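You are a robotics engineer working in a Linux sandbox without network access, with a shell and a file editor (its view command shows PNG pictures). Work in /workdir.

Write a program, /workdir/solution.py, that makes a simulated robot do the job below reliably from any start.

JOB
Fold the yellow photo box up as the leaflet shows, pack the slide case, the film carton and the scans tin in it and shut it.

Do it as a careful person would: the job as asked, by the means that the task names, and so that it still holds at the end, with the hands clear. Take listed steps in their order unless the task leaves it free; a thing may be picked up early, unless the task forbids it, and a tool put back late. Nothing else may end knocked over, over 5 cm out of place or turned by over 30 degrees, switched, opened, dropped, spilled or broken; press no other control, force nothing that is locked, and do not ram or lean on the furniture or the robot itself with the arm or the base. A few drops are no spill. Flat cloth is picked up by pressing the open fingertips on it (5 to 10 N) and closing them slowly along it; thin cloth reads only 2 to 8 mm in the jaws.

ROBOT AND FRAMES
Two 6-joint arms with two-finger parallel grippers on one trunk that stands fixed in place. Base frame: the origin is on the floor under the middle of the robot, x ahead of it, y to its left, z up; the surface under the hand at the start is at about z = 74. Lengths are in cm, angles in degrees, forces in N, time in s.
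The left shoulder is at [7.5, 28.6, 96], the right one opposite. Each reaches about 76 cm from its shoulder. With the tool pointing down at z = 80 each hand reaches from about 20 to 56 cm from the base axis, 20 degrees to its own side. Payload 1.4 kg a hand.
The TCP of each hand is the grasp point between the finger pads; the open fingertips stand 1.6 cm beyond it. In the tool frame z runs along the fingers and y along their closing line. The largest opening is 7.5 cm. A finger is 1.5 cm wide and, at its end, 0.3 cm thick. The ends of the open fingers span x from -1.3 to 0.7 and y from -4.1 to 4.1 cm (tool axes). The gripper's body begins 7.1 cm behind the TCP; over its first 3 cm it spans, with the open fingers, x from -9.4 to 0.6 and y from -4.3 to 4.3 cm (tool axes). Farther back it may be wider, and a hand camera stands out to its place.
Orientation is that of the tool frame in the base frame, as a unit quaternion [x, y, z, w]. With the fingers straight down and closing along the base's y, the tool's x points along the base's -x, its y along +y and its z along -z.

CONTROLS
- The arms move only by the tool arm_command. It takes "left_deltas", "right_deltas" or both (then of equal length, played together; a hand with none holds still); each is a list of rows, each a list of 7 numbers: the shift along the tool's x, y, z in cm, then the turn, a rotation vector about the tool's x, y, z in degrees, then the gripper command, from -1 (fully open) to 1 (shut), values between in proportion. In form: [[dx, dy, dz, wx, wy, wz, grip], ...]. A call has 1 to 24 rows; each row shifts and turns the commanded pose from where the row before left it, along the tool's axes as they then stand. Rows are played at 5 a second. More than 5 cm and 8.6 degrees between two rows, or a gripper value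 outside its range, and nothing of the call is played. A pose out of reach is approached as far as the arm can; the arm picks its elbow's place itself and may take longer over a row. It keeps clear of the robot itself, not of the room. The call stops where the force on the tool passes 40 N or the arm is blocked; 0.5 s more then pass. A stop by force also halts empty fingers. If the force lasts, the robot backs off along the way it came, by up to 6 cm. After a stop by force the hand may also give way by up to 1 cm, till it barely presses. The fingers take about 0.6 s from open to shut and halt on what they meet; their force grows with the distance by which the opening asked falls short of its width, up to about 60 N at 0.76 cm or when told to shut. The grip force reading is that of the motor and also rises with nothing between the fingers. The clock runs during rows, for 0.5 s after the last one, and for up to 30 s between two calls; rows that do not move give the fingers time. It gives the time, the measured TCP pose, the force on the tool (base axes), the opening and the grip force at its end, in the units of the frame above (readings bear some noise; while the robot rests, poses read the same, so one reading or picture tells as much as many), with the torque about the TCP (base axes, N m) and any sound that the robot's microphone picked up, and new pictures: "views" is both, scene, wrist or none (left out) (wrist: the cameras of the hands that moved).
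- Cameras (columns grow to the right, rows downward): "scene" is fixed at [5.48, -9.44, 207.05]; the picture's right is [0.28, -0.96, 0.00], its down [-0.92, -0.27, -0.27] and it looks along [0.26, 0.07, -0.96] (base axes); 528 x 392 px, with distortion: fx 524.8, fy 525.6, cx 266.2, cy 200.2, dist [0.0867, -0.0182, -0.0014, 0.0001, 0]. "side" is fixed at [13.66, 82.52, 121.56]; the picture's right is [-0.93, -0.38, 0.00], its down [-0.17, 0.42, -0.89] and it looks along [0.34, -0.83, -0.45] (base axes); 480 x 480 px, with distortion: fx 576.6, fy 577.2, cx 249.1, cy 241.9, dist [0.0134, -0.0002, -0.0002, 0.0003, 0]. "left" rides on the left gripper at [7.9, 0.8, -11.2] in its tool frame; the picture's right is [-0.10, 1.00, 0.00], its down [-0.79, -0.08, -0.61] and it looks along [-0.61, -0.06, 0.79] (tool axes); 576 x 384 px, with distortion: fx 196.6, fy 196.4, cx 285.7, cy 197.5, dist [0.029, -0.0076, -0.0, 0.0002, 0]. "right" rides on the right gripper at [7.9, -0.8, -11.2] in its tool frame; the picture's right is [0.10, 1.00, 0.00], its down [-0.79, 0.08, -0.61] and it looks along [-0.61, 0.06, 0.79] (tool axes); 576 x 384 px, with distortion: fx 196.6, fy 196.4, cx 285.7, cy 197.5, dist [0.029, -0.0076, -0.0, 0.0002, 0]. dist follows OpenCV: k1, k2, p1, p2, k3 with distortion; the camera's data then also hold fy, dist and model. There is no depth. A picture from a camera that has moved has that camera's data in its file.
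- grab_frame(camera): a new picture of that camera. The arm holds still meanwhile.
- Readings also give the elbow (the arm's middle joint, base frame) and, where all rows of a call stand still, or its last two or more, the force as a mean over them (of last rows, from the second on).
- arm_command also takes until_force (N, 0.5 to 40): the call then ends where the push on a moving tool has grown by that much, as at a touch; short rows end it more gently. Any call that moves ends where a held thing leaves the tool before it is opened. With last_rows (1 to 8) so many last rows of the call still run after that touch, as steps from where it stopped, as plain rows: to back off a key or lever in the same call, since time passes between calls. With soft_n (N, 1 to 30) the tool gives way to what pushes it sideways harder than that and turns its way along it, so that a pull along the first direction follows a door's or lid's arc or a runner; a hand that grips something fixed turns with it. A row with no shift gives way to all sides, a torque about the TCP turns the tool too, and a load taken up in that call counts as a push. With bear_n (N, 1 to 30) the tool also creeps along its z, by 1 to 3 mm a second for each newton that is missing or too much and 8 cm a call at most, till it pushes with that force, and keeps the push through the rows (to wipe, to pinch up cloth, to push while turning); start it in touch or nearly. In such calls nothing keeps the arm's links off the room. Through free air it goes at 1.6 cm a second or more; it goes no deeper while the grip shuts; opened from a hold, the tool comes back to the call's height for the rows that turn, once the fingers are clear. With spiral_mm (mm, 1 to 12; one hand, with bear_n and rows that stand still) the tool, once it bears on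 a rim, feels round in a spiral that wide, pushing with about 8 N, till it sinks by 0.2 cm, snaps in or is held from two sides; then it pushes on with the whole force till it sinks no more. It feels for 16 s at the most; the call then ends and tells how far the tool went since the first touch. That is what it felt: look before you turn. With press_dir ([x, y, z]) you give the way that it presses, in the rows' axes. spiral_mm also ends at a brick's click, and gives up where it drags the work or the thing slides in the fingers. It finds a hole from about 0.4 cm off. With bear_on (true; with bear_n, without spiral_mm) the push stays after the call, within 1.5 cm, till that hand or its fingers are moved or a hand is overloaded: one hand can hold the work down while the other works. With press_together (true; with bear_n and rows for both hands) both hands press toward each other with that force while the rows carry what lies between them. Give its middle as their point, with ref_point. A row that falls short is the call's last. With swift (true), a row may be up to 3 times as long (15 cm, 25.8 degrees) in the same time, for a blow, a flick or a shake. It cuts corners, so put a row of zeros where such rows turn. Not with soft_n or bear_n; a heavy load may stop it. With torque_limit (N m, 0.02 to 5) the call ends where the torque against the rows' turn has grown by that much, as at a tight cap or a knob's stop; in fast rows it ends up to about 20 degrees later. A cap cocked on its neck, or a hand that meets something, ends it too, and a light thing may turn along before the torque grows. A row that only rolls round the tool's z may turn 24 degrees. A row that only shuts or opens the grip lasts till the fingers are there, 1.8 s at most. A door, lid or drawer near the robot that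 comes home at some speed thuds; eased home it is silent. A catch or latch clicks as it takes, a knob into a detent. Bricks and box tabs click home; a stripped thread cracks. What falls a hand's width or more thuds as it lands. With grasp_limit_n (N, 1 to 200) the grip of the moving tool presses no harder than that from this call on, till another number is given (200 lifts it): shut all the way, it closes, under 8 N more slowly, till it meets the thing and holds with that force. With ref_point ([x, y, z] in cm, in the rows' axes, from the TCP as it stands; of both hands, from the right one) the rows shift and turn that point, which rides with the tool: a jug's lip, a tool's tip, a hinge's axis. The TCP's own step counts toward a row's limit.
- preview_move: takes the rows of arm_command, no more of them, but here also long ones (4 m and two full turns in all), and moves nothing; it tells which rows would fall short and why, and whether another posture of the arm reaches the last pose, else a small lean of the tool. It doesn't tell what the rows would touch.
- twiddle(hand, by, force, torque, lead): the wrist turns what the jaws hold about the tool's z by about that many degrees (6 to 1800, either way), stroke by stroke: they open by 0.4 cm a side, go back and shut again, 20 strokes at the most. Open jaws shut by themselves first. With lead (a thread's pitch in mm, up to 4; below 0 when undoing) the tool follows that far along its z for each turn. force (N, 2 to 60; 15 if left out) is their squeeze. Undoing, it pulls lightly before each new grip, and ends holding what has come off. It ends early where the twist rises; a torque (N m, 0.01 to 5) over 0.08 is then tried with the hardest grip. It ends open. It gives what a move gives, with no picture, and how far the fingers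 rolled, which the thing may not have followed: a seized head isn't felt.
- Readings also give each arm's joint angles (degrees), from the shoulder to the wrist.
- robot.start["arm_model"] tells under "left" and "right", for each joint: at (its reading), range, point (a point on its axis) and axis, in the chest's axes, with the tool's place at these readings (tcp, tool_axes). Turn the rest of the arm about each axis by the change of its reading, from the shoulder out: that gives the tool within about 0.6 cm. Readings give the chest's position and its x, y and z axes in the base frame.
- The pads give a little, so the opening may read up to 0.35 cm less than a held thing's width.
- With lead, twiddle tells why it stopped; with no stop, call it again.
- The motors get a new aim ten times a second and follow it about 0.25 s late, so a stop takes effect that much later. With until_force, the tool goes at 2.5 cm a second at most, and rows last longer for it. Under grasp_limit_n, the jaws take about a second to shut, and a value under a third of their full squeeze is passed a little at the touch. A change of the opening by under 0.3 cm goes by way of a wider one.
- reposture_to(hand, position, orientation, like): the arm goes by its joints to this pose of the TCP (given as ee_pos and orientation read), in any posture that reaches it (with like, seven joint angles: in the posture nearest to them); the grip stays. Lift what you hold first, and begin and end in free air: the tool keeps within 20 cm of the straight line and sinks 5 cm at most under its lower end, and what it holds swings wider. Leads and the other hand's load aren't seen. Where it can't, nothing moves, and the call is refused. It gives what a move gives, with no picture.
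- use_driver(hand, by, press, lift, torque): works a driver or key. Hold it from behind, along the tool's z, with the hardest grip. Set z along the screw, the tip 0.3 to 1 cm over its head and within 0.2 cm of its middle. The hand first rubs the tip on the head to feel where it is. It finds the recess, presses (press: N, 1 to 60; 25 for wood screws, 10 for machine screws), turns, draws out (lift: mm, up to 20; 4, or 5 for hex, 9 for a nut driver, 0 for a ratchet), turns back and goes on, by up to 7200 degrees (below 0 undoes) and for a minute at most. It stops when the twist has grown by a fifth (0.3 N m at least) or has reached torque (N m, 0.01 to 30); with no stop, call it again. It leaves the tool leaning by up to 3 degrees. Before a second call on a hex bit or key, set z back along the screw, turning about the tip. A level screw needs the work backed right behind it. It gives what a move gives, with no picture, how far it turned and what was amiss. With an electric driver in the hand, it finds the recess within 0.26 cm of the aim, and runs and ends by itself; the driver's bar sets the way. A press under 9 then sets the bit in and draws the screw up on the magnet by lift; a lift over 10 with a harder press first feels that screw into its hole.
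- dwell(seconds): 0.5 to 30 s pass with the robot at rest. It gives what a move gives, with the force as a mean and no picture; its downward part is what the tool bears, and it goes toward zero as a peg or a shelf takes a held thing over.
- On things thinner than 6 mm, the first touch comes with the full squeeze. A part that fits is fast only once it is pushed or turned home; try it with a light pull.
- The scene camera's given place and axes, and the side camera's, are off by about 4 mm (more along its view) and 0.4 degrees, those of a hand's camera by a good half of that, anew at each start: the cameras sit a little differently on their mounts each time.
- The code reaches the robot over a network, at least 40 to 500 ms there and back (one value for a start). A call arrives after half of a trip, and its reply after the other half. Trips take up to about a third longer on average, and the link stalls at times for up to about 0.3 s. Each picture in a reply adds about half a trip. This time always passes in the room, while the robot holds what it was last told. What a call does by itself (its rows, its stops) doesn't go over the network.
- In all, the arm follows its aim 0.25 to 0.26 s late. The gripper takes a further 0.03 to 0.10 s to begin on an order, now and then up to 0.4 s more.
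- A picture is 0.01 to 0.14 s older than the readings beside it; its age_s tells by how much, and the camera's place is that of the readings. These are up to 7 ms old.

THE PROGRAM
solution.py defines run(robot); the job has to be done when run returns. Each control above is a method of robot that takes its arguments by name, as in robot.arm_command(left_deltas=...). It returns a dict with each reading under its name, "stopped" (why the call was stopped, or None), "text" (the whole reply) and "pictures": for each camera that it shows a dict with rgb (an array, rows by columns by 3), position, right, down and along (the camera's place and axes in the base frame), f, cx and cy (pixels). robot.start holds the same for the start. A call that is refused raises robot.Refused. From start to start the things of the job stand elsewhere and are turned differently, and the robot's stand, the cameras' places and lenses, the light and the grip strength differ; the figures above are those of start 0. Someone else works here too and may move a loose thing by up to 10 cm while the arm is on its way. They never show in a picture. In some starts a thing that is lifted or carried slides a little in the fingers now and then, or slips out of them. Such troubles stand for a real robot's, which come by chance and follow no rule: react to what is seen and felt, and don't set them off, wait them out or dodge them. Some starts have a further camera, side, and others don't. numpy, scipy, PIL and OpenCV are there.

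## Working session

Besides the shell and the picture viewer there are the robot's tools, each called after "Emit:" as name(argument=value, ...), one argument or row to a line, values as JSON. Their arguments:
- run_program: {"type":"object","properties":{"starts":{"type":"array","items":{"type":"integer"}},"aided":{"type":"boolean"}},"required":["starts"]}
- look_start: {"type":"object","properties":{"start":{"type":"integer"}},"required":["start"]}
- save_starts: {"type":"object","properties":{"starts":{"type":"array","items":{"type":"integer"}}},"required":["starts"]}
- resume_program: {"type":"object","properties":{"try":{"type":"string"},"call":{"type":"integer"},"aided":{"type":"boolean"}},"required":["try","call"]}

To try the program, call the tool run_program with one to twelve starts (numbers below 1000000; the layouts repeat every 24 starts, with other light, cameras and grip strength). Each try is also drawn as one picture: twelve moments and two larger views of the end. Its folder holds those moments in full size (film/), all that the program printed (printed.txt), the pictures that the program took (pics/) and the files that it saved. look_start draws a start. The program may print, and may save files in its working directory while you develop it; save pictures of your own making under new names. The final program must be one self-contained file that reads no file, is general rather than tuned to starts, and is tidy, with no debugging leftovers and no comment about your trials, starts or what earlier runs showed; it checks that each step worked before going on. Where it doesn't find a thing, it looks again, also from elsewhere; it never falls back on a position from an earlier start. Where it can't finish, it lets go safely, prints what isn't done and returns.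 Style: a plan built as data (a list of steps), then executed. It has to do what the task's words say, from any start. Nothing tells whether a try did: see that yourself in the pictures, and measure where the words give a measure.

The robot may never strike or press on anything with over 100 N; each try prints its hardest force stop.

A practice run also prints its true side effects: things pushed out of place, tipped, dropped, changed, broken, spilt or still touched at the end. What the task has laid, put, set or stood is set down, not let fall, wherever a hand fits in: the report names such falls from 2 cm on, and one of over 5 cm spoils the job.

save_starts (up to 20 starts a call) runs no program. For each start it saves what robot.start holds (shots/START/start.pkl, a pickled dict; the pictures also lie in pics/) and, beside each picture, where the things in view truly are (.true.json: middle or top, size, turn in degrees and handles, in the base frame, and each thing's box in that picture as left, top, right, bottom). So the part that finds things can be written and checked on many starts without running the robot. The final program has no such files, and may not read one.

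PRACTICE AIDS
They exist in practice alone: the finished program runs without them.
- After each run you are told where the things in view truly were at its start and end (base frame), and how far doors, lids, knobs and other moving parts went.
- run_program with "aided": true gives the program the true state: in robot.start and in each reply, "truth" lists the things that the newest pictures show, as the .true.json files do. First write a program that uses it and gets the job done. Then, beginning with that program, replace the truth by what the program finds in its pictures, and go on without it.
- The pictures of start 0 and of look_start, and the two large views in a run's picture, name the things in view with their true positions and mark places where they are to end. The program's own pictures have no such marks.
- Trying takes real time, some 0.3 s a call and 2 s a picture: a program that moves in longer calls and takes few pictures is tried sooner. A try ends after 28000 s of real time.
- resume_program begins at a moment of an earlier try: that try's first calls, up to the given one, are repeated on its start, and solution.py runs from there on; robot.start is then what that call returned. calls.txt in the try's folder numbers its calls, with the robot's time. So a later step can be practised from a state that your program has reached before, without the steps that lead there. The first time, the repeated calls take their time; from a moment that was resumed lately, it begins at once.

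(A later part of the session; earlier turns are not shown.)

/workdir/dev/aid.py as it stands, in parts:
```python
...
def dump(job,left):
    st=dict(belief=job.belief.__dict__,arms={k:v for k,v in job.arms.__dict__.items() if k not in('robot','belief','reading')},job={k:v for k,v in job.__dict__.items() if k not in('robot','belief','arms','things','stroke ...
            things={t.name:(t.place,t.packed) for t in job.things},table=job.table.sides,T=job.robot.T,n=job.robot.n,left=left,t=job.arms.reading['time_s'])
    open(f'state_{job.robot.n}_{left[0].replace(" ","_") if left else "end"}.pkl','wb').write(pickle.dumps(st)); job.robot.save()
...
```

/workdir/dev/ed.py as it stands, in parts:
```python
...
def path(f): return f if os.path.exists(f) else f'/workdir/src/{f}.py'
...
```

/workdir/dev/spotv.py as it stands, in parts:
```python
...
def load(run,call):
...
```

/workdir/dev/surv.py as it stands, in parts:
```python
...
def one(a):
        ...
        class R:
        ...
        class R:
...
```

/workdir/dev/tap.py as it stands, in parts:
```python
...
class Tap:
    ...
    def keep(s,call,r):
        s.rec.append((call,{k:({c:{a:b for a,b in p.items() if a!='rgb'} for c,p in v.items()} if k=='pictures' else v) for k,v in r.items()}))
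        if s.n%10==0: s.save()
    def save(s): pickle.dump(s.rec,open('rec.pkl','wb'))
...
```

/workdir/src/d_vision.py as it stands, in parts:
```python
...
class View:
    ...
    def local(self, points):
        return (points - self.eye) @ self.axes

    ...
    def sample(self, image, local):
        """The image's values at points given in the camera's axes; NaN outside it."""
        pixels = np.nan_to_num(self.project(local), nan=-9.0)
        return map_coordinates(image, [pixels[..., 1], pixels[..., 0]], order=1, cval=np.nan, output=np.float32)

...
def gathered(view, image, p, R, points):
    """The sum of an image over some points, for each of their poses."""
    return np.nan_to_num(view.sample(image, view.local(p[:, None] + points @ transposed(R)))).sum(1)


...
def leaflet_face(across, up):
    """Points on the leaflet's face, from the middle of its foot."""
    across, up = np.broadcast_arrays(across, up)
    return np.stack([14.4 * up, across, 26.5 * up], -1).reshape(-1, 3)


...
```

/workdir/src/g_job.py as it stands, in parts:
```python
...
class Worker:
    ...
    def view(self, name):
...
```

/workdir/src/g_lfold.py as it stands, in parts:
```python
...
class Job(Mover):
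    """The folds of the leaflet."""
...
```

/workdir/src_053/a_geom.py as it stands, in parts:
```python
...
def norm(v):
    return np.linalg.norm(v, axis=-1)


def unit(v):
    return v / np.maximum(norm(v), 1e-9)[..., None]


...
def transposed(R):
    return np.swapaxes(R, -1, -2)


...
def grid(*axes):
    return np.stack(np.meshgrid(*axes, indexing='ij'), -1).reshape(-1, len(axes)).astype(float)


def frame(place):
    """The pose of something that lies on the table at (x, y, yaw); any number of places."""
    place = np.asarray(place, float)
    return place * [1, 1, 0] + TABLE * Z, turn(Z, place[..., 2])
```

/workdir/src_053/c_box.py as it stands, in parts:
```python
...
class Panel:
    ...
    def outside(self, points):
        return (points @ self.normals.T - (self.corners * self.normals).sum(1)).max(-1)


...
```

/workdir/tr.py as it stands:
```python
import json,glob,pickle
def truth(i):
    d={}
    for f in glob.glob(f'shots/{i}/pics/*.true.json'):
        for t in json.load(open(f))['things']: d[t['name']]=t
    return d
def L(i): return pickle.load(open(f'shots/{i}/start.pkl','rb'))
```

View /workdir/v/a.png

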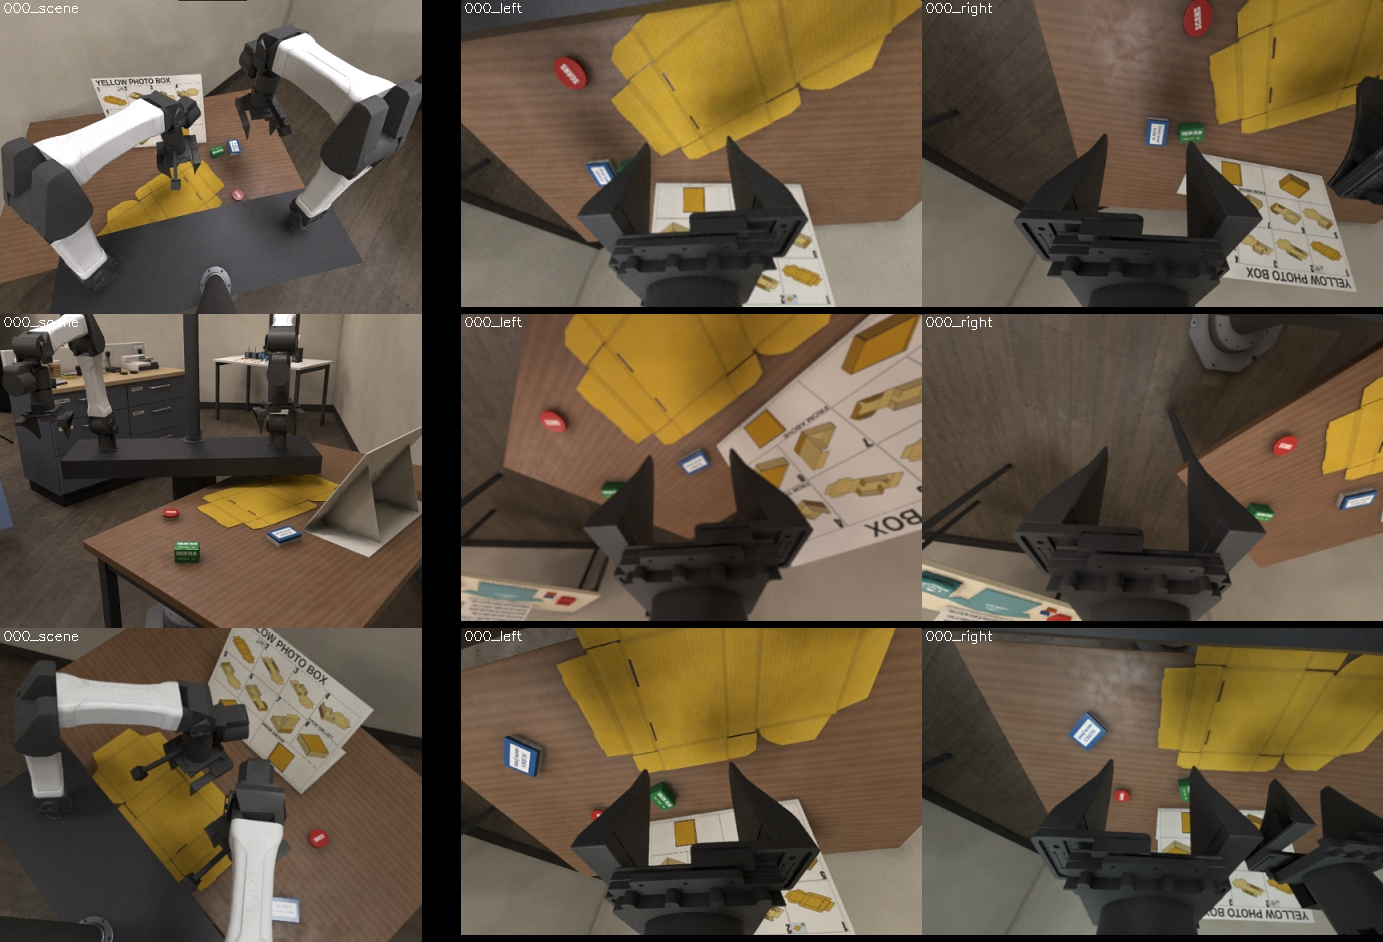

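```bash
cd /workdir && cat > /tmp/lf.py <<'EOP'
import sys; sys.path.insert(0,'dev')
from surv import *
ims=[]
for a in ('1093','1117','1141','1102'):
    job=one(a); l=job.leaflet; p,R=frame(l)
    for n in ('scene','left','right'):
        v=job.view(n)
        A,U=np.meshgrid(np.linspace(26,-26,260),np.linspace(1.15,-.15,195))
        pts=p+leaflet_face(A,U)@R.T
        im=np.dstack([np.nan_to_num(v.sample(v.rgb[...,c],v.local(pts))).reshape(A.shape) for c in range(3)]).astype(np.uint8)
        for x in (-20,-10,0,10,20): cv2.line(im,(int((26-x)*5),0),(int((26-x)*5),6),(255,0,0))
        for u in (0,.25,.5,.75,1): cv2.line(im,(0,int((1.15-u)*150)),(6,int((1.15-u)*150)),(255,0,0))
        ims.append(im)
M=np.vstack([np.hstack(ims[i:i+3]) for i in range(0,12,3)])
Image.fromarray(cv2.resize(M,None,fx=1.4,fy=1.4)).save('v/a.png')
EOP
python3 /tmp/lf.py | cut -c1-120; python3 -c "
import sys; sys.path.insert(0,'.')
from tr import *
print(truth(1093)['leaflet'])"
```

```text
1093 13  [0.0 -0.2 0.3] s0.97 l0.95 r0.97 leaf e[-1.5 -0.7 1.1] edge [18, 18, 18] ? ?
1117 13  [-0.1 -0.0 0.3] s0.97 l0.96 r0.97 leaf e[-2.8 -0.2 -1.6] edge [12, 12, 12]
1141 13  [0.1 -0.4 0.4] s0.96 l0.96 r0.96 leaf e[-1.5 -0.7 -1.6] edge [18, 16, 14] ? ?
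1102 22  [-0.1 -0.0 -0.4] s0.96 l0.96 r0.89 leaf e[-2.2 -0.7 -0.2] edge [42, 17, 11]Traceback (most recent call last):
  File "<string>", line 4, in <module>
    print(truth(1093)['leaflet'])
          ~~~~~~~~~~~^^^^^^^^^^^
KeyError: 'leaflet'
```

View /workdir/v/a.png

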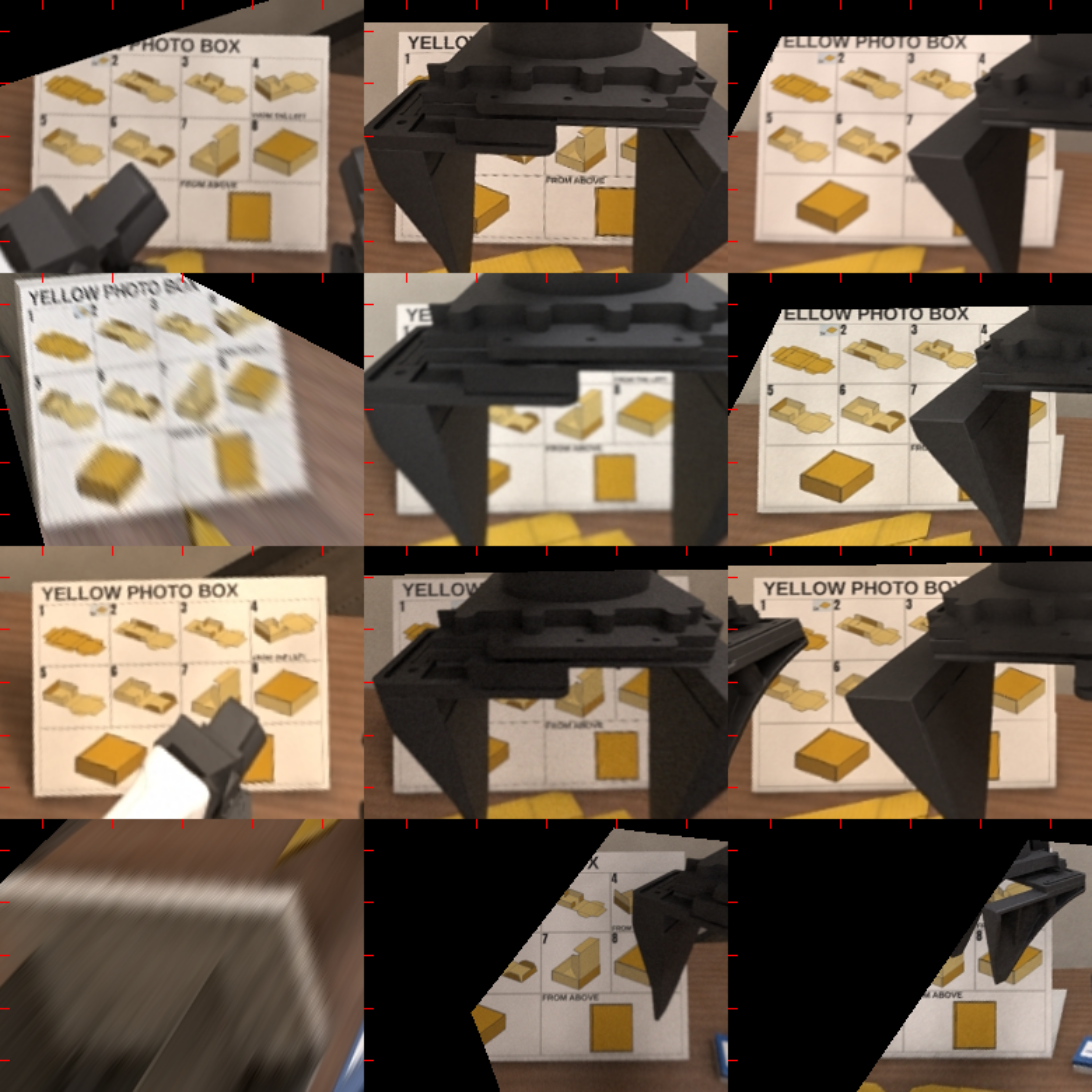

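```bash
cd /workdir && cat > /tmp/lf.py <<'EOP'
import sys; sys.path.insert(0,'dev')
import surv
from surv import *
fl=surv.find_leaflet; keep={}
def g(views,table,box): keep.update(views=views,table=table,box=box); return fl(views,table,box)
surv.find_leaflet=g
ims=[]
for a,true in (('1042',[54,11.3,-7]),('1054',[32.3,45,42.5])):
    job=one(a); table=keep['table']
    across, up = np.linspace(-20, 20, 15), np.linspace(0.03, 0.96, 10)
    face, foot = leaflet_face(across[:, None], up), leaflet_face(across, 0)
    ring = np.vstack([foot - 1.2 * X, foot - 2.5 * X, foot - 4 * X, leaflet_face(22.2, up), leaflet_face(-22.2, up)])
    p,R=frame(np.array([true,job.leaflet]))
    print('table',table.outside(p[:, None] + foot @ transposed(R)).max(1),'dist',norm(p-keep['box']))
    for view in keep['views']:
        bright = cv2.morphologyEx(view.rgb[..., 1], cv2.MORPH_CLOSE, np.ones((7, 7)))
        bright /= np.percentile(view.rgb[view.yellow > 0.9, 1], 60)
        image = np.clip((bright - 0.85) / 0.15, -1, 1) * view.clear
        facing = (unit(view.eye - p - R @ face.mean(0)) * (R @ [-0.88, 0, 0.48])).sum(1)
        print(view.name,facing,gathered(view, image, p, R, face),gathered(view, np.maximum(image, 0), p, R, ring))
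        ims.append(cv2.resize(((image+1)*127).astype(np.uint8),(400,280)))
Image.fromarray(np.vstack([np.hstack(ims[:3]),np.hstack(ims[3:])])).save('v/a.png')
EOP
python3 /tmp/lf.py | cut -c1-120
cat > /tmp/tb.py <<'EOP'
import sys; sys.path.insert(0,'dev')
import surv,io,contextlib
from surv import *
surv.find_leaflet=lambda *a:np.array([90.,0,0])
Job.watch=lambda s,v:None
G=grid(np.arange(15,80,1.),np.arange(-55,55,1.)); out={}
for a in sys.argv[2:]:
    try:
        with contextlib.redirect_stdout(io.StringIO()): job=one(a)
    except FileNotFoundError: continue
    out[a]=job.table.outside(G)
pickle.dump(out,open(sys.argv[1],'wb'))
EOP
export OMP_NUM_THREADS=1; (python3 /tmp/tb.py /tmp/t1.pkl $(ls shots | head -55) & python3 /tmp/tb.py /tmp/t2.pkl $(ls shots | tail -n +56) $(ls runs | grep -E '^0(49|52|53)_') ; wait); python3 - <<'EOP'
import pickle,numpy as np
D={**pickle.load(open('/tmp/t1.pkl','rb')),**pickle.load(open('/tmp/t2.pkl','rb'))}
G=np.array([(x,y) for x in np.arange(15,80,1.) for y in np.arange(-55,55,1.)])
lay={}
for a,o in D.items(): lay.setdefault(int(a.split('start')[-1])%24,[]).append(a)
for l in sorted(lay):
    M=np.array([D[a] for a in lay[l]]); med=np.median(M,0); s=''
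    for a,o in zip(lay[l],M):
        work=(G[:,0]<64)&(abs(G[:,1])<50)
        over=np.where((o<0)&work,med,-9); under=np.where((med<0)&work,o,-9)
        if over.max()>4: s+=f' {a} OVER {over.max():.0f}@{G[over.argmax()].astype(int)}'
        if under.max()>9: s+=f' {a} under {under.max():.0f}@{G[under.argmax()].astype(int)}'
    print(l,len(lay[l]),s)
EOP
```

```text
1042 10  [0.1 -0.5 0.6] s0.96 l0.96 r0.99 leaf [63.3 24.3 38.2] edge [19, 17, 15]
table [-25.1  -6.3] dist [27.4 40. ]
scene [0.9 1. ] [22.  38.4] [2.4 3.9]
left [1. 1.] [23.1 16.8] [4.6 2. ]
right [0.7 1. ] [74.2 62.4] [ 3.3 14.7]
1054 22  [-0.5 -0.4 -0.1] s0.87 l0.96 r0.98 leaf e[15.8 -10.6 3.3] LEAF edge [40, 16, 25]
table [21.9  7.5] dist [25.6 39.7]
scene [-0.2 -0. ] [-136.8   -2.3] [2.3 9.7]
left [0.9 1. ] [56.4 63. ] [ 0. 21.]
right [0.8 0.9] [ 0.  -5.8] [0. 0.]
0 4  1008 under 13@[23 49]
1 4  052_start49 OVER 6@[ 28 -44]
2 4  2 under 20@[ 26 -39] 052_start50 OVER 5@[ 18 -39]
3 4  052_start51 OVER 7@[ 28 -45]
4 4  4 under 10@[ 35 -47]
5 4 
6 5  6 under 14@[ 20 -30] 049_start30 OVER 10@[ 15 -49]
7 5 
8 4 
9 5  1017 OVER 7@[15  9]
10 5  1042 OVER 11@[63 49] 049_start34 OVER 5@[ 15 -45] 053_start82 under 13@[ 62 -44]
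11 5  1043 under 10@[ 28 -44]
12 4 
13 9  1021 OVER 6@[ 19 -43] 1021 under 19@[63 49] 1045 OVER 7@[ 18 -44] 1117 OVER 10@[ 15 -44] 1117 under 22@[63 49] 1141 OVER 6@[ 19 -40] 13 under 22@[63 49]
14 4  049_start38 OVER 6@[ 19 -40]
15 4  1023 OVER 5@[33 49]
16 5  16 under 12@[63 49] 049_start40 OVER 9@[ 18 -38] 053_start88 OVER 11@[ 17 -39]
17 5  1025 OVER 4@[ 20 -49] 17 OVER 5@[ 19 -49]
18 5  1002 under 13@[ 63 -38] 1026 under 13@[23 49] 049_start42 OVER 4@[ 23 -38]
19 5  049_start43 OVER 4@[ 16 -34]
20 4  1004 under 11@[ 22 -38] 20 OVER 5@[ 18 -42] 20 under 12@[ 62 -43] 053_start92 OVER 6@[ 18 -44]
21 4  1005 under 15@[18 47] 052_start69 OVER 6@[ 18 -49]
22 11  1054 under 20@[15 49] 052_start70 under 9@[15  2]
23 5  049_start47 OVER 10@[ 18 -49] 053_start95 OVER 10@[ 21 -49]
```

View /workdir/v/a.png

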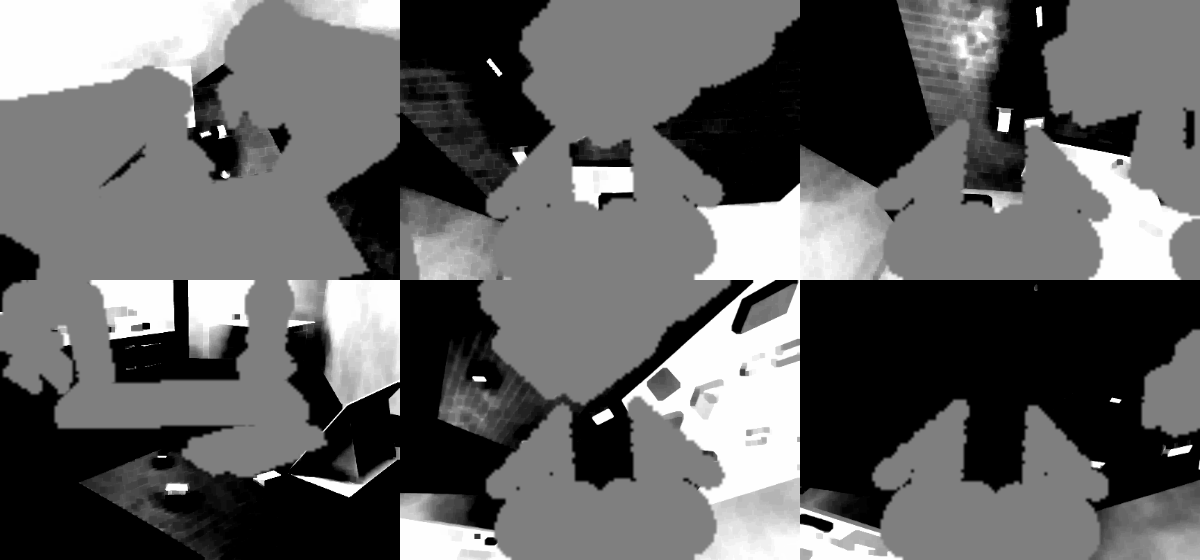

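```bash
cd /workdir && wc -l src/* && cat src/d_vision.py
```

```text
    68 src/a_geom.py
   108 src/b_arm.py
   102 src/c_box.py
   341 src/d_vision.py
   118 src/d_wthings.py
   156 src/e_arms.py
   381 src/f_plan.py
   337 src/g_job.py
   360 src/g_kmove.py
   270 src/g_lfold.py
    61 src/h_run.py
  2302 total
# ---------------------------------------------------------------- seeing
HINGES = [name for name in PANELS if name != 'base']


def camera_axes(picture):
    return Rotation.from_matrix(np.array([picture['right'], picture['down'], picture['along']]).T).as_matrix()


class View:
    """A picture, with the joint angles of the arm that took it."""

    def __init__(self, name, picture, mount):
        self.name, self.picture = name, picture
        self.pose = np.array(picture['position'], float), camera_axes(picture)
        if mount:
            R = self.pose[1] @ mount[1].T
            self.joints = joints_for(name, self.pose[0] - R @ mount[0], R)[0]
        self.rgb = picture['rgb'].astype(np.float32)
        red, green, blue = np.moveaxis(self.rgb, -1, 0)
        self.light = (red + green + blue) / 3
        self.tint = green - blue
        self.yellow = np.clip((self.tint / (3 * self.light + 20) - 0.12) / 0.12, 0, 1) * (red > 0.9 * green)
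        self.clear = np.ones(self.light.shape, np.float32)
        self.eye, self.axes = self.pose

    def local(self, points):
        return (points - self.eye) @ self.axes

    def project(self, local):
        """Pixels of points given in the camera's axes; NaN where it cannot see them."""
        c = self.picture
        k1, k2, p1, p2, k3 = c['dist']
        depth = np.where(local[..., 2] > 0.4 * norm(local), local[..., 2], np.nan)
        x, y = local[..., 0] / depth, local[..., 1] / depth
        r = x * x + y * y
        s = 1 + r * (k1 + r * (k2 + r * k3))
        return np.stack([c['cx'] + c['f'] * (x * s + 2 * p1 * x * y + p2 * (r + 2 * x * x)),
                         c['cy'] + c['fy'] * (y * s + 2 * p2 * x * y + p1 * (r + 2 * y * y))], -1)

    def rays(self, pixels):
        c = self.picture
        K = np.array([[c['f'], 0, c['cx']], [0, c['fy'], c['cy']], [0, 0, 1]])
        flat = cv2.undistortPoints(np.asarray(pixels, float).reshape(-1, 1, 2), K, np.array(c['dist'], float))
        return unit(np.c_[flat[:, 0], np.ones(len(flat))])

    def sample(self, image, local):
        """The image's values at points given in the camera's axes; NaN outside it."""
        pixels = np.nan_to_num(self.project(local), nan=-9.0)
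        return map_coordinates(image, [pixels[..., 1], pixels[..., 0]], order=1, cval=np.nan, output=np.float32)

    def mask(self, covered):
        """An image of where a test of the rays (camera's axes) comes out true."""
        height, width = self.clear.shape
        rays = self.rays(grid(np.arange(2, height, 4), np.arange(2, width, 4))[:, ::-1])
        return cv2.resize(covered(rays).reshape(len(range(2, height, 4)), -1).astype(np.float32), (width, height))

    def hide(self, centres, radii):
        """Marks what these spheres may cover as not clear."""
        local = self.local(centres)
        ahead = (norm(local) > radii + 3) & (local[:, 2] > 0)
        tangents = np.sqrt(norm(local[ahead]) ** 2 - radii[ahead] ** 2)
        self.clear *= 1 - self.mask(lambda rays: (rays @ local[ahead].T > tangents).any(1))

    def hide_block(self, middle, half):
        """Marks what a block along the base's axes covers as not clear."""
        def covered(rays):
            near, far = np.sort((middle + np.array([[-half], [half]]) - self.eye) / (rays @ self.axes.T + 1e-9), 0)
            return np.maximum(near.max(1), 0) < far.min(1)

        self.clear *= 1 - self.mask(covered)


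class Belief:
    """Gaussian estimate of the box (place, hinge angles) and of the errors of arms and cameras."""

    def __init__(self, start):
        self.slots, mean, spread = {}, [], []
        parts = [('box', [0] * 3, [50] * 3)] + [(name, [0], [0.2]) for name in HINGES]
        for hand, s in HANDS.items():
            parts += [((hand, 'joints'), [0, 0.4, 0.3, 0, -0.3, 0.3], [0.6, 0.5, 0.7, 2.5, 1.5, 2.7]),
                      ((hand, 'stand'), [0.3, 0.35 * s, 0, 0.3 * s, -0.6, 0], [0.3, 0.35, 0.3, 0.35, 0.35, 0.15]),
                      ((hand, 'mount'), [0] * 6, [0.2] * 3 + [0.25] * 3), ((hand, 'play'), [0] * 6, [1] * 6)]
        parts += [(('scene', 'mount'), [0] * 6, [0.5] * 3 + [0.4] * 3), (('scene', 'play'), [0] * 6, [1] * 6)]
        for key, value, sigma in parts:
            self.slots[key] = np.arange(len(mean), len(mean) + len(value))
            mean += value
            spread += sigma
        causes, self.mounts = np.diag(spread), {'scene': None}
        for hand in HANDS:
            causes[self.slots[hand, 'stand'][0]] += 0.39 * causes[self.slots[hand, 'joints'][3]]   # a pitch error sits near the gripper
            R = Rotation.from_quat(start[hand + '_orientation']).as_matrix()
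            picture = start['pictures'][hand]
            self.mounts[hand] = R.T @ np.subtract(picture['position'], start[hand + '_ee_pos']), R.T @ camera_axes(picture)
        self.x, self.cov = np.array(mean, float), causes @ causes.T

    def __getitem__(self, key):
        return self.x[self.slots[key]]

    def expect(self, key, value=None, spread=None):
        """Sets a part of the estimate and forgets how it depended on the rest."""
        i = self.slots[key]
        if value is not None:
            self.x[i] = value
        if spread is not None:
            self.cov[i], self.cov[:, i] = 0, 0
            self.cov[i, i] = np.square(spread)

    def loosen(self, key, spread):
        i = self.slots[key]
        self.cov[i, i] += np.square(spread)

    def angles(self):
        return {name: float(self[name][0]) for name in HINGES}

    def box(self):
        return frame(self['box'])

    def true_pose(self, hand, q):
        """Where the tool truly is when its joints read q."""
        p, R = tool_pose(hand, q + self[hand, 'joints'])
        stand, play = self[hand, 'stand'], self[hand, 'play']
        lean = turn(stand[3:])
        return (p - TABLE * Z) @ lean.T + TABLE * Z + stand[:3] + play[:3], turn(play[3:]) @ lean @ R

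    def reading_for(self, hand, p, R):
        """What the joints read when the tool truly is at this pose."""
        stand, play = self[hand, 'stand'], self[hand, 'play']
        lean = turn(stand[3:])
        q, _ = joints_for(hand, (p - TABLE * Z - stand[:3] - play[:3]) @ lean + TABLE * Z, lean.T @ turn(-play[3:]) @ R)
        return q - self[hand, 'joints']

    def camera(self, view):
        mount = self[view.name, 'mount']
        if view.name == 'scene':
            mount = mount + self['scene', 'play']
            return view.pose[0] + mount[:3], turn(mount[3:]) @ view.pose[1]
        p, R = self.true_pose(view.name, view.joints)
        offset, axes = self.mounts[view.name]
        return p + R @ (offset + mount[:3]), R @ turn(mount[3:]) @ axes

    def camera_in_box(self, view):
        (eye, axes), (p, R) = self.camera(view), self.box()
        return (eye - p) @ R, R.T @ axes

    def camera_rates(self, view):
        """How the camera shifts and turns in the box frame as each part of the estimate grows."""
        eye, axes = self.camera_in_box(view)
        shifts, spins = np.zeros((2, len(self.x), 3))
        for key, slot in self.slots.items():
            for i in slot if key == 'box' or key[0] == view.name else ():
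                self.x[i] += 0.01
                moved = self.camera_in_box(view)
                self.x[i] -= 0.01
                shifts[i], spins[i] = (moved[0] - eye) / 0.01, np.radians(rotvec(moved[1] @ axes.T)) / 0.01
        return shifts, spins

    def outline(self, view, names, rated=True):
        """The edges of the named panels as the view should show them.

        Gives their points, the outward direction across each (one pixel long), the direction along it where
        its ribbed cut shows, whether card lies behind a plain one, and how many pixels each moves outward as
        each part of the estimate grows.
        """
        poses = panel_poses(self.angles())
        eye, axes = self.camera_in_box(view)
        points = card_points(poses, 'rim', names)
        owner = np.concatenate([[name] * len(PANELS[name].rim) for name in names])
        outward = np.vstack([PANELS[name].rim_normals @ poses[name][1].T for name in names])
        upward = np.array([poses[name][1][:, 2] for name in owner])
        across = unit(np.cross(np.cross(upward, outward), points - eye))
        across *= np.sign((across * outward).sum(1))[:, None]
        pixel = np.maximum(norm(points - eye)[:, None] / view.picture['f'], 0.06)
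        along, thickness = np.cross(upward, outward), CARD * (across * upward).sum(1)
        cut = np.concatenate([RIBBED[name] for name in names]) & ((outward * (eye - points)).sum(1) > 0)
        cut &= np.minimum(abs(thickness) / 1.7, norm(np.cross(along, unit(points - eye))) / 8.5) > pixel[:, 0]
        points = points + upward * (np.sign(thickness) * ~cut)[:, None] * CARD / 2
        distance = norm(points - eye)
        behind = card_depth(poses, eye, unit(points + across * 0.06 - eye))
        free = (behind > distance + 0.7) & (card_depth(poses, eye, unit(points - eye)) > distance - 0.7)
        backed = np.isfinite(card_depth(poses, eye, unit(points + across * pixel * 3 - eye)))
        free &= cut | (backed == np.isfinite(behind))
        local = (points - eye) @ axes
        free &= view.sample(view.clear, local) > 0.9
        shifts, spins = self.camera_rates(view) if rated else np.zeros((2, len(self.x), 3))
        rates = -across @ shifts.T - np.cross(points - eye, across) @ spins.T
        for name in names:
            mine, hinge = owner == name, name
            while hinge != 'base':
                p, R = poses[hinge]
                arm = points[mine] - p - R @ PANELS[hinge].hinge
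                rates[mine, self.slots[hinge][0]] = np.radians(np.cross(arm, across[mine]) @ R @ PANELS[hinge].axis)
                hinge = PANELS[hinge].parent
        return [part[free] for part in (local, across * pixel @ axes, along @ axes * cut[:, None], backed & ~cut, rates / pixel, owner)]

    def fit(self, view, hinges=()):
        """Updates the estimate from the card's edges; gives the share of them that was found."""
        self.expect((view.name, 'play'), 0, [0.15] * 3 + [0.1 if view.name == 'scene' else 0.35] * 3)
        if not hinges:
            return self.match(view, list(PANELS))
        prior, cov = self.x.copy(), self.cov.copy()
        self.match(view, [name for name in PANELS if not any(name in family(hinge) for hinge in hinges)])
        for _ in range(2):
            angles = [self.search(view, hinge) for hinge in hinges]
            self.x, self.cov = prior.copy(), cov.copy()
            for hinge, angle in zip(hinges, angles):
                self.expect(hinge, angle, 3)
            share = self.match(view, list(PANELS))
            if share and all(2 * self.seen[hinge][0] >= self.seen[hinge][1] for hinge in hinges):
                break
        return share

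    def decide(self, view, guesses):
        """Fits the view with each of several sets of hinge angles, keeps the best fit and gives its number."""
        prior, results = (self.x, self.cov), []
        for (number, angles), anew in product(enumerate(guesses), (False, True)):
            self.x, self.cov = prior[0].copy(), prior[1].copy()
            for name, angle in angles.items():
                self.expect(name, angle, 4)
            if anew:
                self.expect('box', find_box(view, self.angles(), self['box'], (5, 5, 8)), [1, 1, 3])
            if self.fit(view):
                results.append((sum(1.5 * good - 0.5 * total for good, total in self.seen.values()) - 12 * anew, number, self.x, self.cov))
        _, best, self.x, self.cov = max(results, key=lambda result: result[0], default=(0, None, *prior))
        return best

    def search(self, view, hinge):
        """Sets a hinge to the angle that explains the view best, nearness to the expected one counting a little."""
        expected, scores = self[hinge][0], {}
        for angle in np.arange(0, 91 if 'side' in hinge else 103, 3.0):
            self.expect(hinge, angle)
            local, across, along, backed = self.outline(view, family(hinge), False)[:4]
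            offset, found = find_edges(view, local, across, along, backed, np.full(len(local), 5), 5)
            support = np.where(found, 1 - abs(offset) / 8, -0.5) * np.where(backed, 0.5, 1)
            scores[angle] = support.sum() - abs(angle - expected) / 8
        self.expect(hinge, max(scores, key=scores.get))
        return self[hinge][0]

    def match(self, view, names):
        prior, stiffness, cov = self.x.copy(), np.linalg.inv(self.cov), self.cov
        for widest in (30, 22, 14, 9, 6, 4, 3):
            local, across, along, backed, rates, owner = self.outline(view, names)
            if len(local) < 30:
                break
            reach = np.clip(3 * np.sqrt(((rates @ self.cov) * rates).sum(1)), 3, widest)
            offset, found = find_edges(view, local, across, along, backed, reach, widest)
            step = np.zeros(len(prior))
            for scale in (2, 1, 0.5, 0.5):
                miss = offset - rates @ step
                weight = found / (1 + (miss / (scale * reach)) ** 2) ** 2 / (0.8 * reach) ** 2
                information = stiffness + rates.T @ (rates * weight[:, None])
                step = np.linalg.solve(information, rates.T @ (weight * offset) + stiffness @ (prior - self.x))
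            self.x += step
            cov = np.linalg.inv(information)
        else:
            good = found & (abs(miss) < 2)
            share = good[~backed].sum() / max((~backed).sum(), 40)
            self.seen = {name: (int(good[owner == name].sum()), int((owner == name).sum())) for name in PANELS}
            if share > 0.5:
                self.cov = cov
                return share
        self.x = prior
        return 0.0


def find_edges(view, local, across, along, backed, reach, widest):
    """For each expected edge point: how many pixels outward it truly lies, and whether it was found."""
    steps = np.arange(-widest - 3, widest + 3.1, 0.5)
    line = local[:, None] + across[:, None] * steps[:, None]
    yellow, tint, light = (view.sample(image, line) for image in (view.yellow, view.tint, view.light))
    windows = np.lib.stride_tricks.sliding_window_view(np.stack([yellow, tint, light]), 13, axis=-1)
    inner, outer = windows[..., :6].mean(-1), windows[..., 7:].mean(-1)
    shade = np.minimum(abs(inner[2] - outer[2]) / (inner[2] + outer[2] + 10) * 12, 1.2) * np.minimum(inner[0], outer[0])
    score = np.nan_to_num(np.where(backed[:, None], shade, inner[0] - outer[0]))
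    cut, away = along.any(1), abs(steps[6:-6]) / reach[:, None]
    score[cut] = ribs(view, line[cut], along[cut])[:, 6:-6]
    best = np.where(away > 1, -1, score - 0.2 * away).argmax(1)
    rows = np.arange(len(best))
    profile = np.nan_to_num(np.where(backed[:, None], windows[2][rows, best], windows[1][rows, best]))
    drop = profile[:, :1] - profile[:, -1:]
    inside = np.clip((profile - profile[:, -1:]) / np.where(abs(drop) < 1, 1, drop), 0, 1)
    return steps[best] + np.where(cut, 3, 0.5 * (inside.sum(1) - 0.5)), score[rows, best] > 0.45


def ribs(view, lines, along):
    """For points on lines across some edges, how much light and dark take turns along the edge."""
    light = view.sample(view.light, lines[:, :, None] + along[:, None, None] * np.linspace(-0.5, 0.5, 9)[:, None])
    turns = (abs(np.diff(light)).sum(-1) - abs(light[..., -1] - light[..., 0])) / (light.mean(-1) + 25)
    return np.sqrt(gaussian_filter1d(abs(np.nan_to_num(turns)), 3.0, axis=1)) - 0.1


def best_place(score, middle, span, step):
    """The place (x, y, yaw) with the highest score, which is a function of many poses."""
    for _ in range(3):
        xs, ys, yaws = (m + np.arange(-s, s + 1e-6, d) for m, s, d in zip(middle, span, step))
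        places = grid(yaws, xs, ys)[:, [1, 2, 0]]
        scores = np.concatenate([score(*frame(part)) for part in np.split(places, len(yaws))])
        middle, span, step = places[scores.argmax()], np.array(step), np.array(step) / 3
    return middle


def gathered(view, image, p, R, points):
    """The sum of an image over some points, for each of their poses."""
    return np.nan_to_num(view.sample(image, view.local(p[:, None] + points @ transposed(R)))).sum(1)


def find_box(view, angles, middle, span):
    """Rough place of the box, folded to these angles."""
    card, around = card_points(panel_poses(angles), 'face'), grid(np.arange(-18, 19, 2.0), np.arange(-23, 36, 2.0), 0)
    apart = cKDTree(card[:, :2]).query(around[:, :2])[0]
    ring, image = around[(apart > 1.2) & (apart < 3.5)], (2 * view.yellow - 1) * view.clear
    return best_place(lambda p, R: gathered(view, image, p, R, card[::9]) - gathered(view, image, p, R, ring), middle, span, (2.5, 2.5, 8))


def leaflet_face(across, up):
    """Points on the leaflet's face, from the middle of its foot."""
    across, up = np.broadcast_arrays(across, up)
    return np.stack([14.4 * up, across, 26.5 * up], -1).reshape(-1, 3)


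def find_leaflet(views, table, box):
    """The place of the bright leaflet on the table near the box, which has to be hidden in the views."""
    across, up = np.linspace(-20, 20, 15), np.linspace(0.03, 0.96, 10)
    face, foot = leaflet_face(across[:, None], up), leaflet_face(across, 0)
    ring = np.vstack([foot - 1.2 * X, foot - 2.5 * X, foot - 4 * X, leaflet_face(22.2, up), leaflet_face(-22.2, up)])
    images = {}
    for view in views:
        if (view.yellow > 0.9).sum() > 500:
            bright = cv2.morphologyEx(view.rgb[..., 1], cv2.MORPH_CLOSE, np.ones((7, 7)))
            bright /= np.percentile(view.rgb[view.yellow > 0.9, 1], 60)
            images[view] = np.clip((bright - 0.85) / 0.15, -1, 1) * view.clear

    def score(p, R):
        total = -20 * (np.maximum(table.outside(p[:, None] + foot @ transposed(R)).max(1) - 8, 0) + np.maximum(norm(p - box) - 40, 0))
        for view, image in images.items():
            facing = np.maximum((unit(view.eye - p - R @ face.mean(0)) * (R @ [-0.88, 0, 0.48])).sum(1), 0.1)
            total += facing * gathered(view, image, p, R, face) - gathered(view, np.maximum(image, 0), p, R, ring)
        return total

    return best_place(score, (57, 18, 0), (30, 36, 56), (3, 3, 8))
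```

```bash
cd /workdir && cat src/d_wthings.py && cat dev/surv.py
```

```text
class Outline:
    """The convex outline of some points, seen from above."""

    def __init__(self, points):
        self.sides = ConvexHull(points[:, :2]).equations

    def outside(self, points):
        """How far outside it the points lie; below zero within it."""
        return (points[..., :2] @ self.sides[:, :2].T + self.sides[:, 2]).max(-1)

    def beyond(self, shapes):
        """How far each of several sets of points lies beyond one of its sides as a whole."""
        return (shapes[..., :2] @ self.sides[:, :2].T + self.sides[:, 2]).min(-2).max(-1)


def find_table(view, place):
    """The outline of the reddish wood that the box lies on."""
    spots = grid(np.arange(10, 85, 0.5), np.arange(-60, 65, 0.5), TABLE)
    red, green, yellow = (np.nan_to_num(view.sample(cv2.blur(image, (3, 3)), view.local(spots)))
                          for image in (view.rgb[..., 0], view.rgb[..., 1], view.yellow))
    near = (norm(spots[:, :2] - place[:2]) < 28) & (yellow < 0.1) & (red > 1.15 * green)
    warmth = (red - green) / np.sqrt(green + 10)
    wood = (warmth > 0.68 * np.median(warmth[near])) & (yellow < 0.1)
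    wood = cv2.morphologyEx(wood.reshape(150, -1).astype(np.uint8), cv2.MORPH_OPEN, np.ones((7, 7)))
    return Outline(spots[wood.ravel() > 0])


class Colours:
    """How much each pixel of a view has the colour of each thing, and how much it is white like a label or a glare."""

    def __init__(self, view, things):
        smooth = cv2.GaussianBlur(view.rgb, (0, 0), 0.7)
        red, green, blue = np.moveaxis(smooth, -1, 0)
        wood = (red > 1.12 * green) & (red < 1.8 * green) & (green > 1.08 * blue) & (view.yellow < 0.1) & (green > 40)
        wood |= not wood.any()
        self.view, self.own = view, {}
        for thing in things:
            hue = (smooth @ thing.colour / (smooth.sum(-1) + 30)).astype(np.float32)
            hue -= max(np.median(hue[wood]), 0) + 0.015
            share = np.clip(1.4 * hue / np.maximum(cv2.dilate(hue, np.ones((5, 5))), 0.05), 0, 1)
            self.own[thing] = share * (1 - view.yellow) * (smooth.sum(-1) > 60) * view.clear
        usual = (cv2.blur(blue * wood, (71, 71)) + 0.02 * np.median(blue[wood])) / (cv2.blur(wood * 1.0, (71, 71)) + 0.02)
        self.white = np.clip((blue / usual - 1.2) / 0.6, 0, 1) * view.clear


def cover(image, shapes):
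    """For each convex shape, given by pixels on and in it, the sum of the image over it."""
    sums, totals = np.pad(image.cumsum(1), ((0, 0), (1, 0))), np.zeros(len(shapes))
    for i in np.flatnonzero(np.isfinite(shapes).all((1, 2))):
        hull = cv2.convexHull(shapes[i].astype(np.float32))[:, 0]
        hull = np.roll(hull, -hull[:, 1].argmin(), 0)
        low = hull[:, 1].argmax()
        rows = np.arange(max(int(hull[0, 1]) + 1, 0), min(int(hull[low, 1]) + 1, len(sums)))
        sides = hull[:low + 1], np.roll(hull[::-1], 1, 0)[:len(hull) - low + 1]
        ends = np.sort([np.interp(rows, side[:, 1], side[:, 0]) + 0.5 for side in sides], 0)
        values = map_coordinates(sums, [[rows, rows], np.clip(ends, 0, image.shape[1])], order=1)
        totals[i] = (values[1] - values[0]).sum()
    return totals


class Thing:
    """One of the things to pack: a block, or a drum if it is round.  Its slot is its place in the box."""

    def __init__(self, name, size, colour, slot, round_=False):
        self.name, self.size, self.colour, self.slot, self.round = name, np.array(size), colour, np.array(slot), round_
        way = np.arange(0, 360, 15)
        rim = np.c_[cosd(way), sind(way), 0 * way] / 2 if round_ else grid([-0.5, 0.5], [-0.5, 0.5], [0])
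        self.corners = np.vstack([rim, rim + Z]) * size
        body = grid(*[np.linspace(-0.5, 0.5, int(edge / 0.6) + 2) for edge in size])
        self.body = np.vstack([(body[norm(body[:, :2]) <= (0.5 if round_ else 1)] + Z / 2) * size, self.corners])
        self.place, self.packed = None, None

    def at(self, places, points, floor=0.0):
        """Where points of the thing are when it lies at each of the places."""
        p, R = frame(places)
        return p[..., None, :] + floor * Z + points @ transposed(R)

    def fit(self, colours, guess, span, floor=0.0, hidden=0.0):
        """The place within span of the guess where the thing's top covers the most of its colours, and how well it does.

        Its sides may lie in the dark, so they lose little where they show no colour.
        """
        view, own = colours.view, colours.own[self]
        foreign = np.maximum(sum(colours.own.values()) - 2 * own, 0)
        like = np.minimum(own + colours.white * (1 - np.minimum(foreign, 1)), 1) * (1 - hidden)
        unlike = view.clear * (1 - hidden) - like
        place, turns, top = np.array(guess, float), 90.0 * (not self.round), self.corners[:, 2] > 0
        for count in (4, 2, 2, 2, 2):
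            steps = np.linspace(-1, 1, 2 * count + 1)
            places = place + grid(steps * span, steps * span, np.unique(steps * turns))
            shapes = view.project(view.local(self.at(places, self.corners, floor)))
            best = (cover(like - 0.15 * unlike, shapes) - 0.85 * cover(unlike, shapes[:, top])).argmax()
            place, span, turns = places[best], span / count, turns / count
        shape = np.nan_to_num(shapes[best])
        whole, ringed = shape[None], 1.4 * shape[None] - 0.4 * shape.mean(0)
        area = max(cover(np.ones_like(own), whole[:, top])[0], 30)
        merit = cover(like - unlike, whole[:, top]) - cover(like + foreign * (1 - hidden), ringed) + cover(like, whole)
        return place, (merit[0] + min(2 * cover(own, whole)[0], 0.3 * area)) / area

    def candidates(self, colours):
        """The places in a whole view that look like the thing, with their merits."""
        view, found = colours.view, []
        patches = cv2.morphologyEx((colours.own[self] + colours.white > 0.55).astype(np.uint8), cv2.MORPH_OPEN, np.ones((3, 3)))
        _, _, stats, middles = cv2.connectedComponentsWithStats(patches)
        for area, middle in zip(stats[1:, cv2.CC_STAT_AREA], middles[1:]):
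            ray = view.axes @ view.rays(middle)[0]
            distance = (TABLE + self.size[2] - view.eye[2]) / min(ray[2], -0.2)
            if 5 < area * (distance / view.picture['f']) ** 2 < 130:
                found.append(self.fit(colours, (view.eye + distance * ray) * [1, 1, 0], 3))
        return found


def make_things():
    return [Thing('slide case', (7.5, 5.5, 2.2), (-0.7, -0.1, 0.7), (-3.6, 0, 90)),
            Thing('film carton', (6.0, 3.8, 3.8), (-0.7, 1, -0.3), (3.6, 3.1, 0)),
            Thing('scans tin', (5.0, 5.0, 1.9), (1, -2, 1), (3.7, -2.7, 0), round_=True)]


# surv.py START|RUN ... : offline survey
import sys,glob,pickle,json,os,time
sys.path.insert(0,'.')
from tr import *
for f in sorted(glob.glob('src/[a-g]_*.py')): exec(open(f).read())
from PIL import Image
np.set_printoptions(suppress=True,precision=1,linewidth=200)
def f1(v): return '['+' '.join(f'{x:.1f}' for x in v)+']'
LEAF={}
for d in glob.glob('shots/*'):
    t=truth(d[6:]).get('leaflet')
    if t: LEAF[int(d[6:])%24]=t
def leaf(i):
    t=LEAF.get(i%24)
    if not t: return None
    a=t['yaw']+90; return np.array([t['centre'][0]-7.2*cosd(a),t['centre'][1]-7.2*sind(a),a])
def tthings(r):
    t=r.get('truth') or []
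    if isinstance(t,dict): t=t['things']
    return {x['name']:x for x in t}
def one(a):
    if a.isdigit():
        st=L(int(a)); T=truth(int(a)); i=int(a)
        class R:
            start=st; Refused=RuntimeError
            def grab_frame(s,camera): return st
            def reposture_to(s,**k): return {**st,'stopped':None}
            def dwell(s,**k): return st
    else:
        d='runs/'+a; i=int(a.split('start')[1]); rec=pickle.load(open(d+'/rec.pkl','rb')); T={}
        for c,r in rec[:8]: T.update(tthings(r))
        def pic(n,name):
            p=dict(rec[n][1]['pictures'][name]); p['rgb']=np.array(Image.open(f'{d}/pics/{n:03d}_{name}.png').convert('RGB')); return {'pictures':{name:p}}
        class R:
            start=rec[0][1]; Refused=RuntimeError
            def grab_frame(s,camera): return pic({'left':1,'right':2,'scene':5}[camera],camera)
            def reposture_to(s,hand,**k): return rec[3 if hand=='left' else 4][1]
            def dwell(s,**k): return rec[4][1]
    job=Job(R()); shares=[]; fit=Belief.fit
    def g(s,v,*h): r=fit(s,v,*h); shares.append(f'{v.name[0]}{r:.2f}'); return r
    job.belief.fit=lambda v,*h:g(job.belief,v,*h)
    job.search=lambda th:job.watch(job.view('scene'))
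    try: job.survey()
    except Failed as e: print(a,i%24,'FAILED',e,shares); return job
    b=T['yellow photo box']; e=job.belief['box']-[*b['centre'][:2],b['yaw']]; l=leaf(i)
    out=[]
    for t in job.things:
        if t.place is None: out.append('?')
        elif t.name in T and norm(t.place[:2]-T[t.name]['centre'][:2])>1.6: out.append(t.name+f1(t.place[:2]-T[t.name]['centre'][:2]))
    le=None if l is None else np.r_[((job.leaflet-l)[:2]@turn(Z,l[2])[:2,:2]),(job.leaflet-l)[2]]
    print(a,i%24,'BAD' if norm(e/[1,1,2.5])>1 else '',f1(e),*shares,'leaf',f1(job.leaflet) if l is None else 'e'+f1(le)+(' LEAF' if norm(le/[3,5,8])>1 else ''),'edge',[int(next((x for x in range(10,60) if job.table.outside(np.array([x,y]))<0),0)) for y in (-25,0,25)],*out,flush=True)
    return job
if __name__=='__main__':
    for a in sys.argv[1:]: one(a)
```

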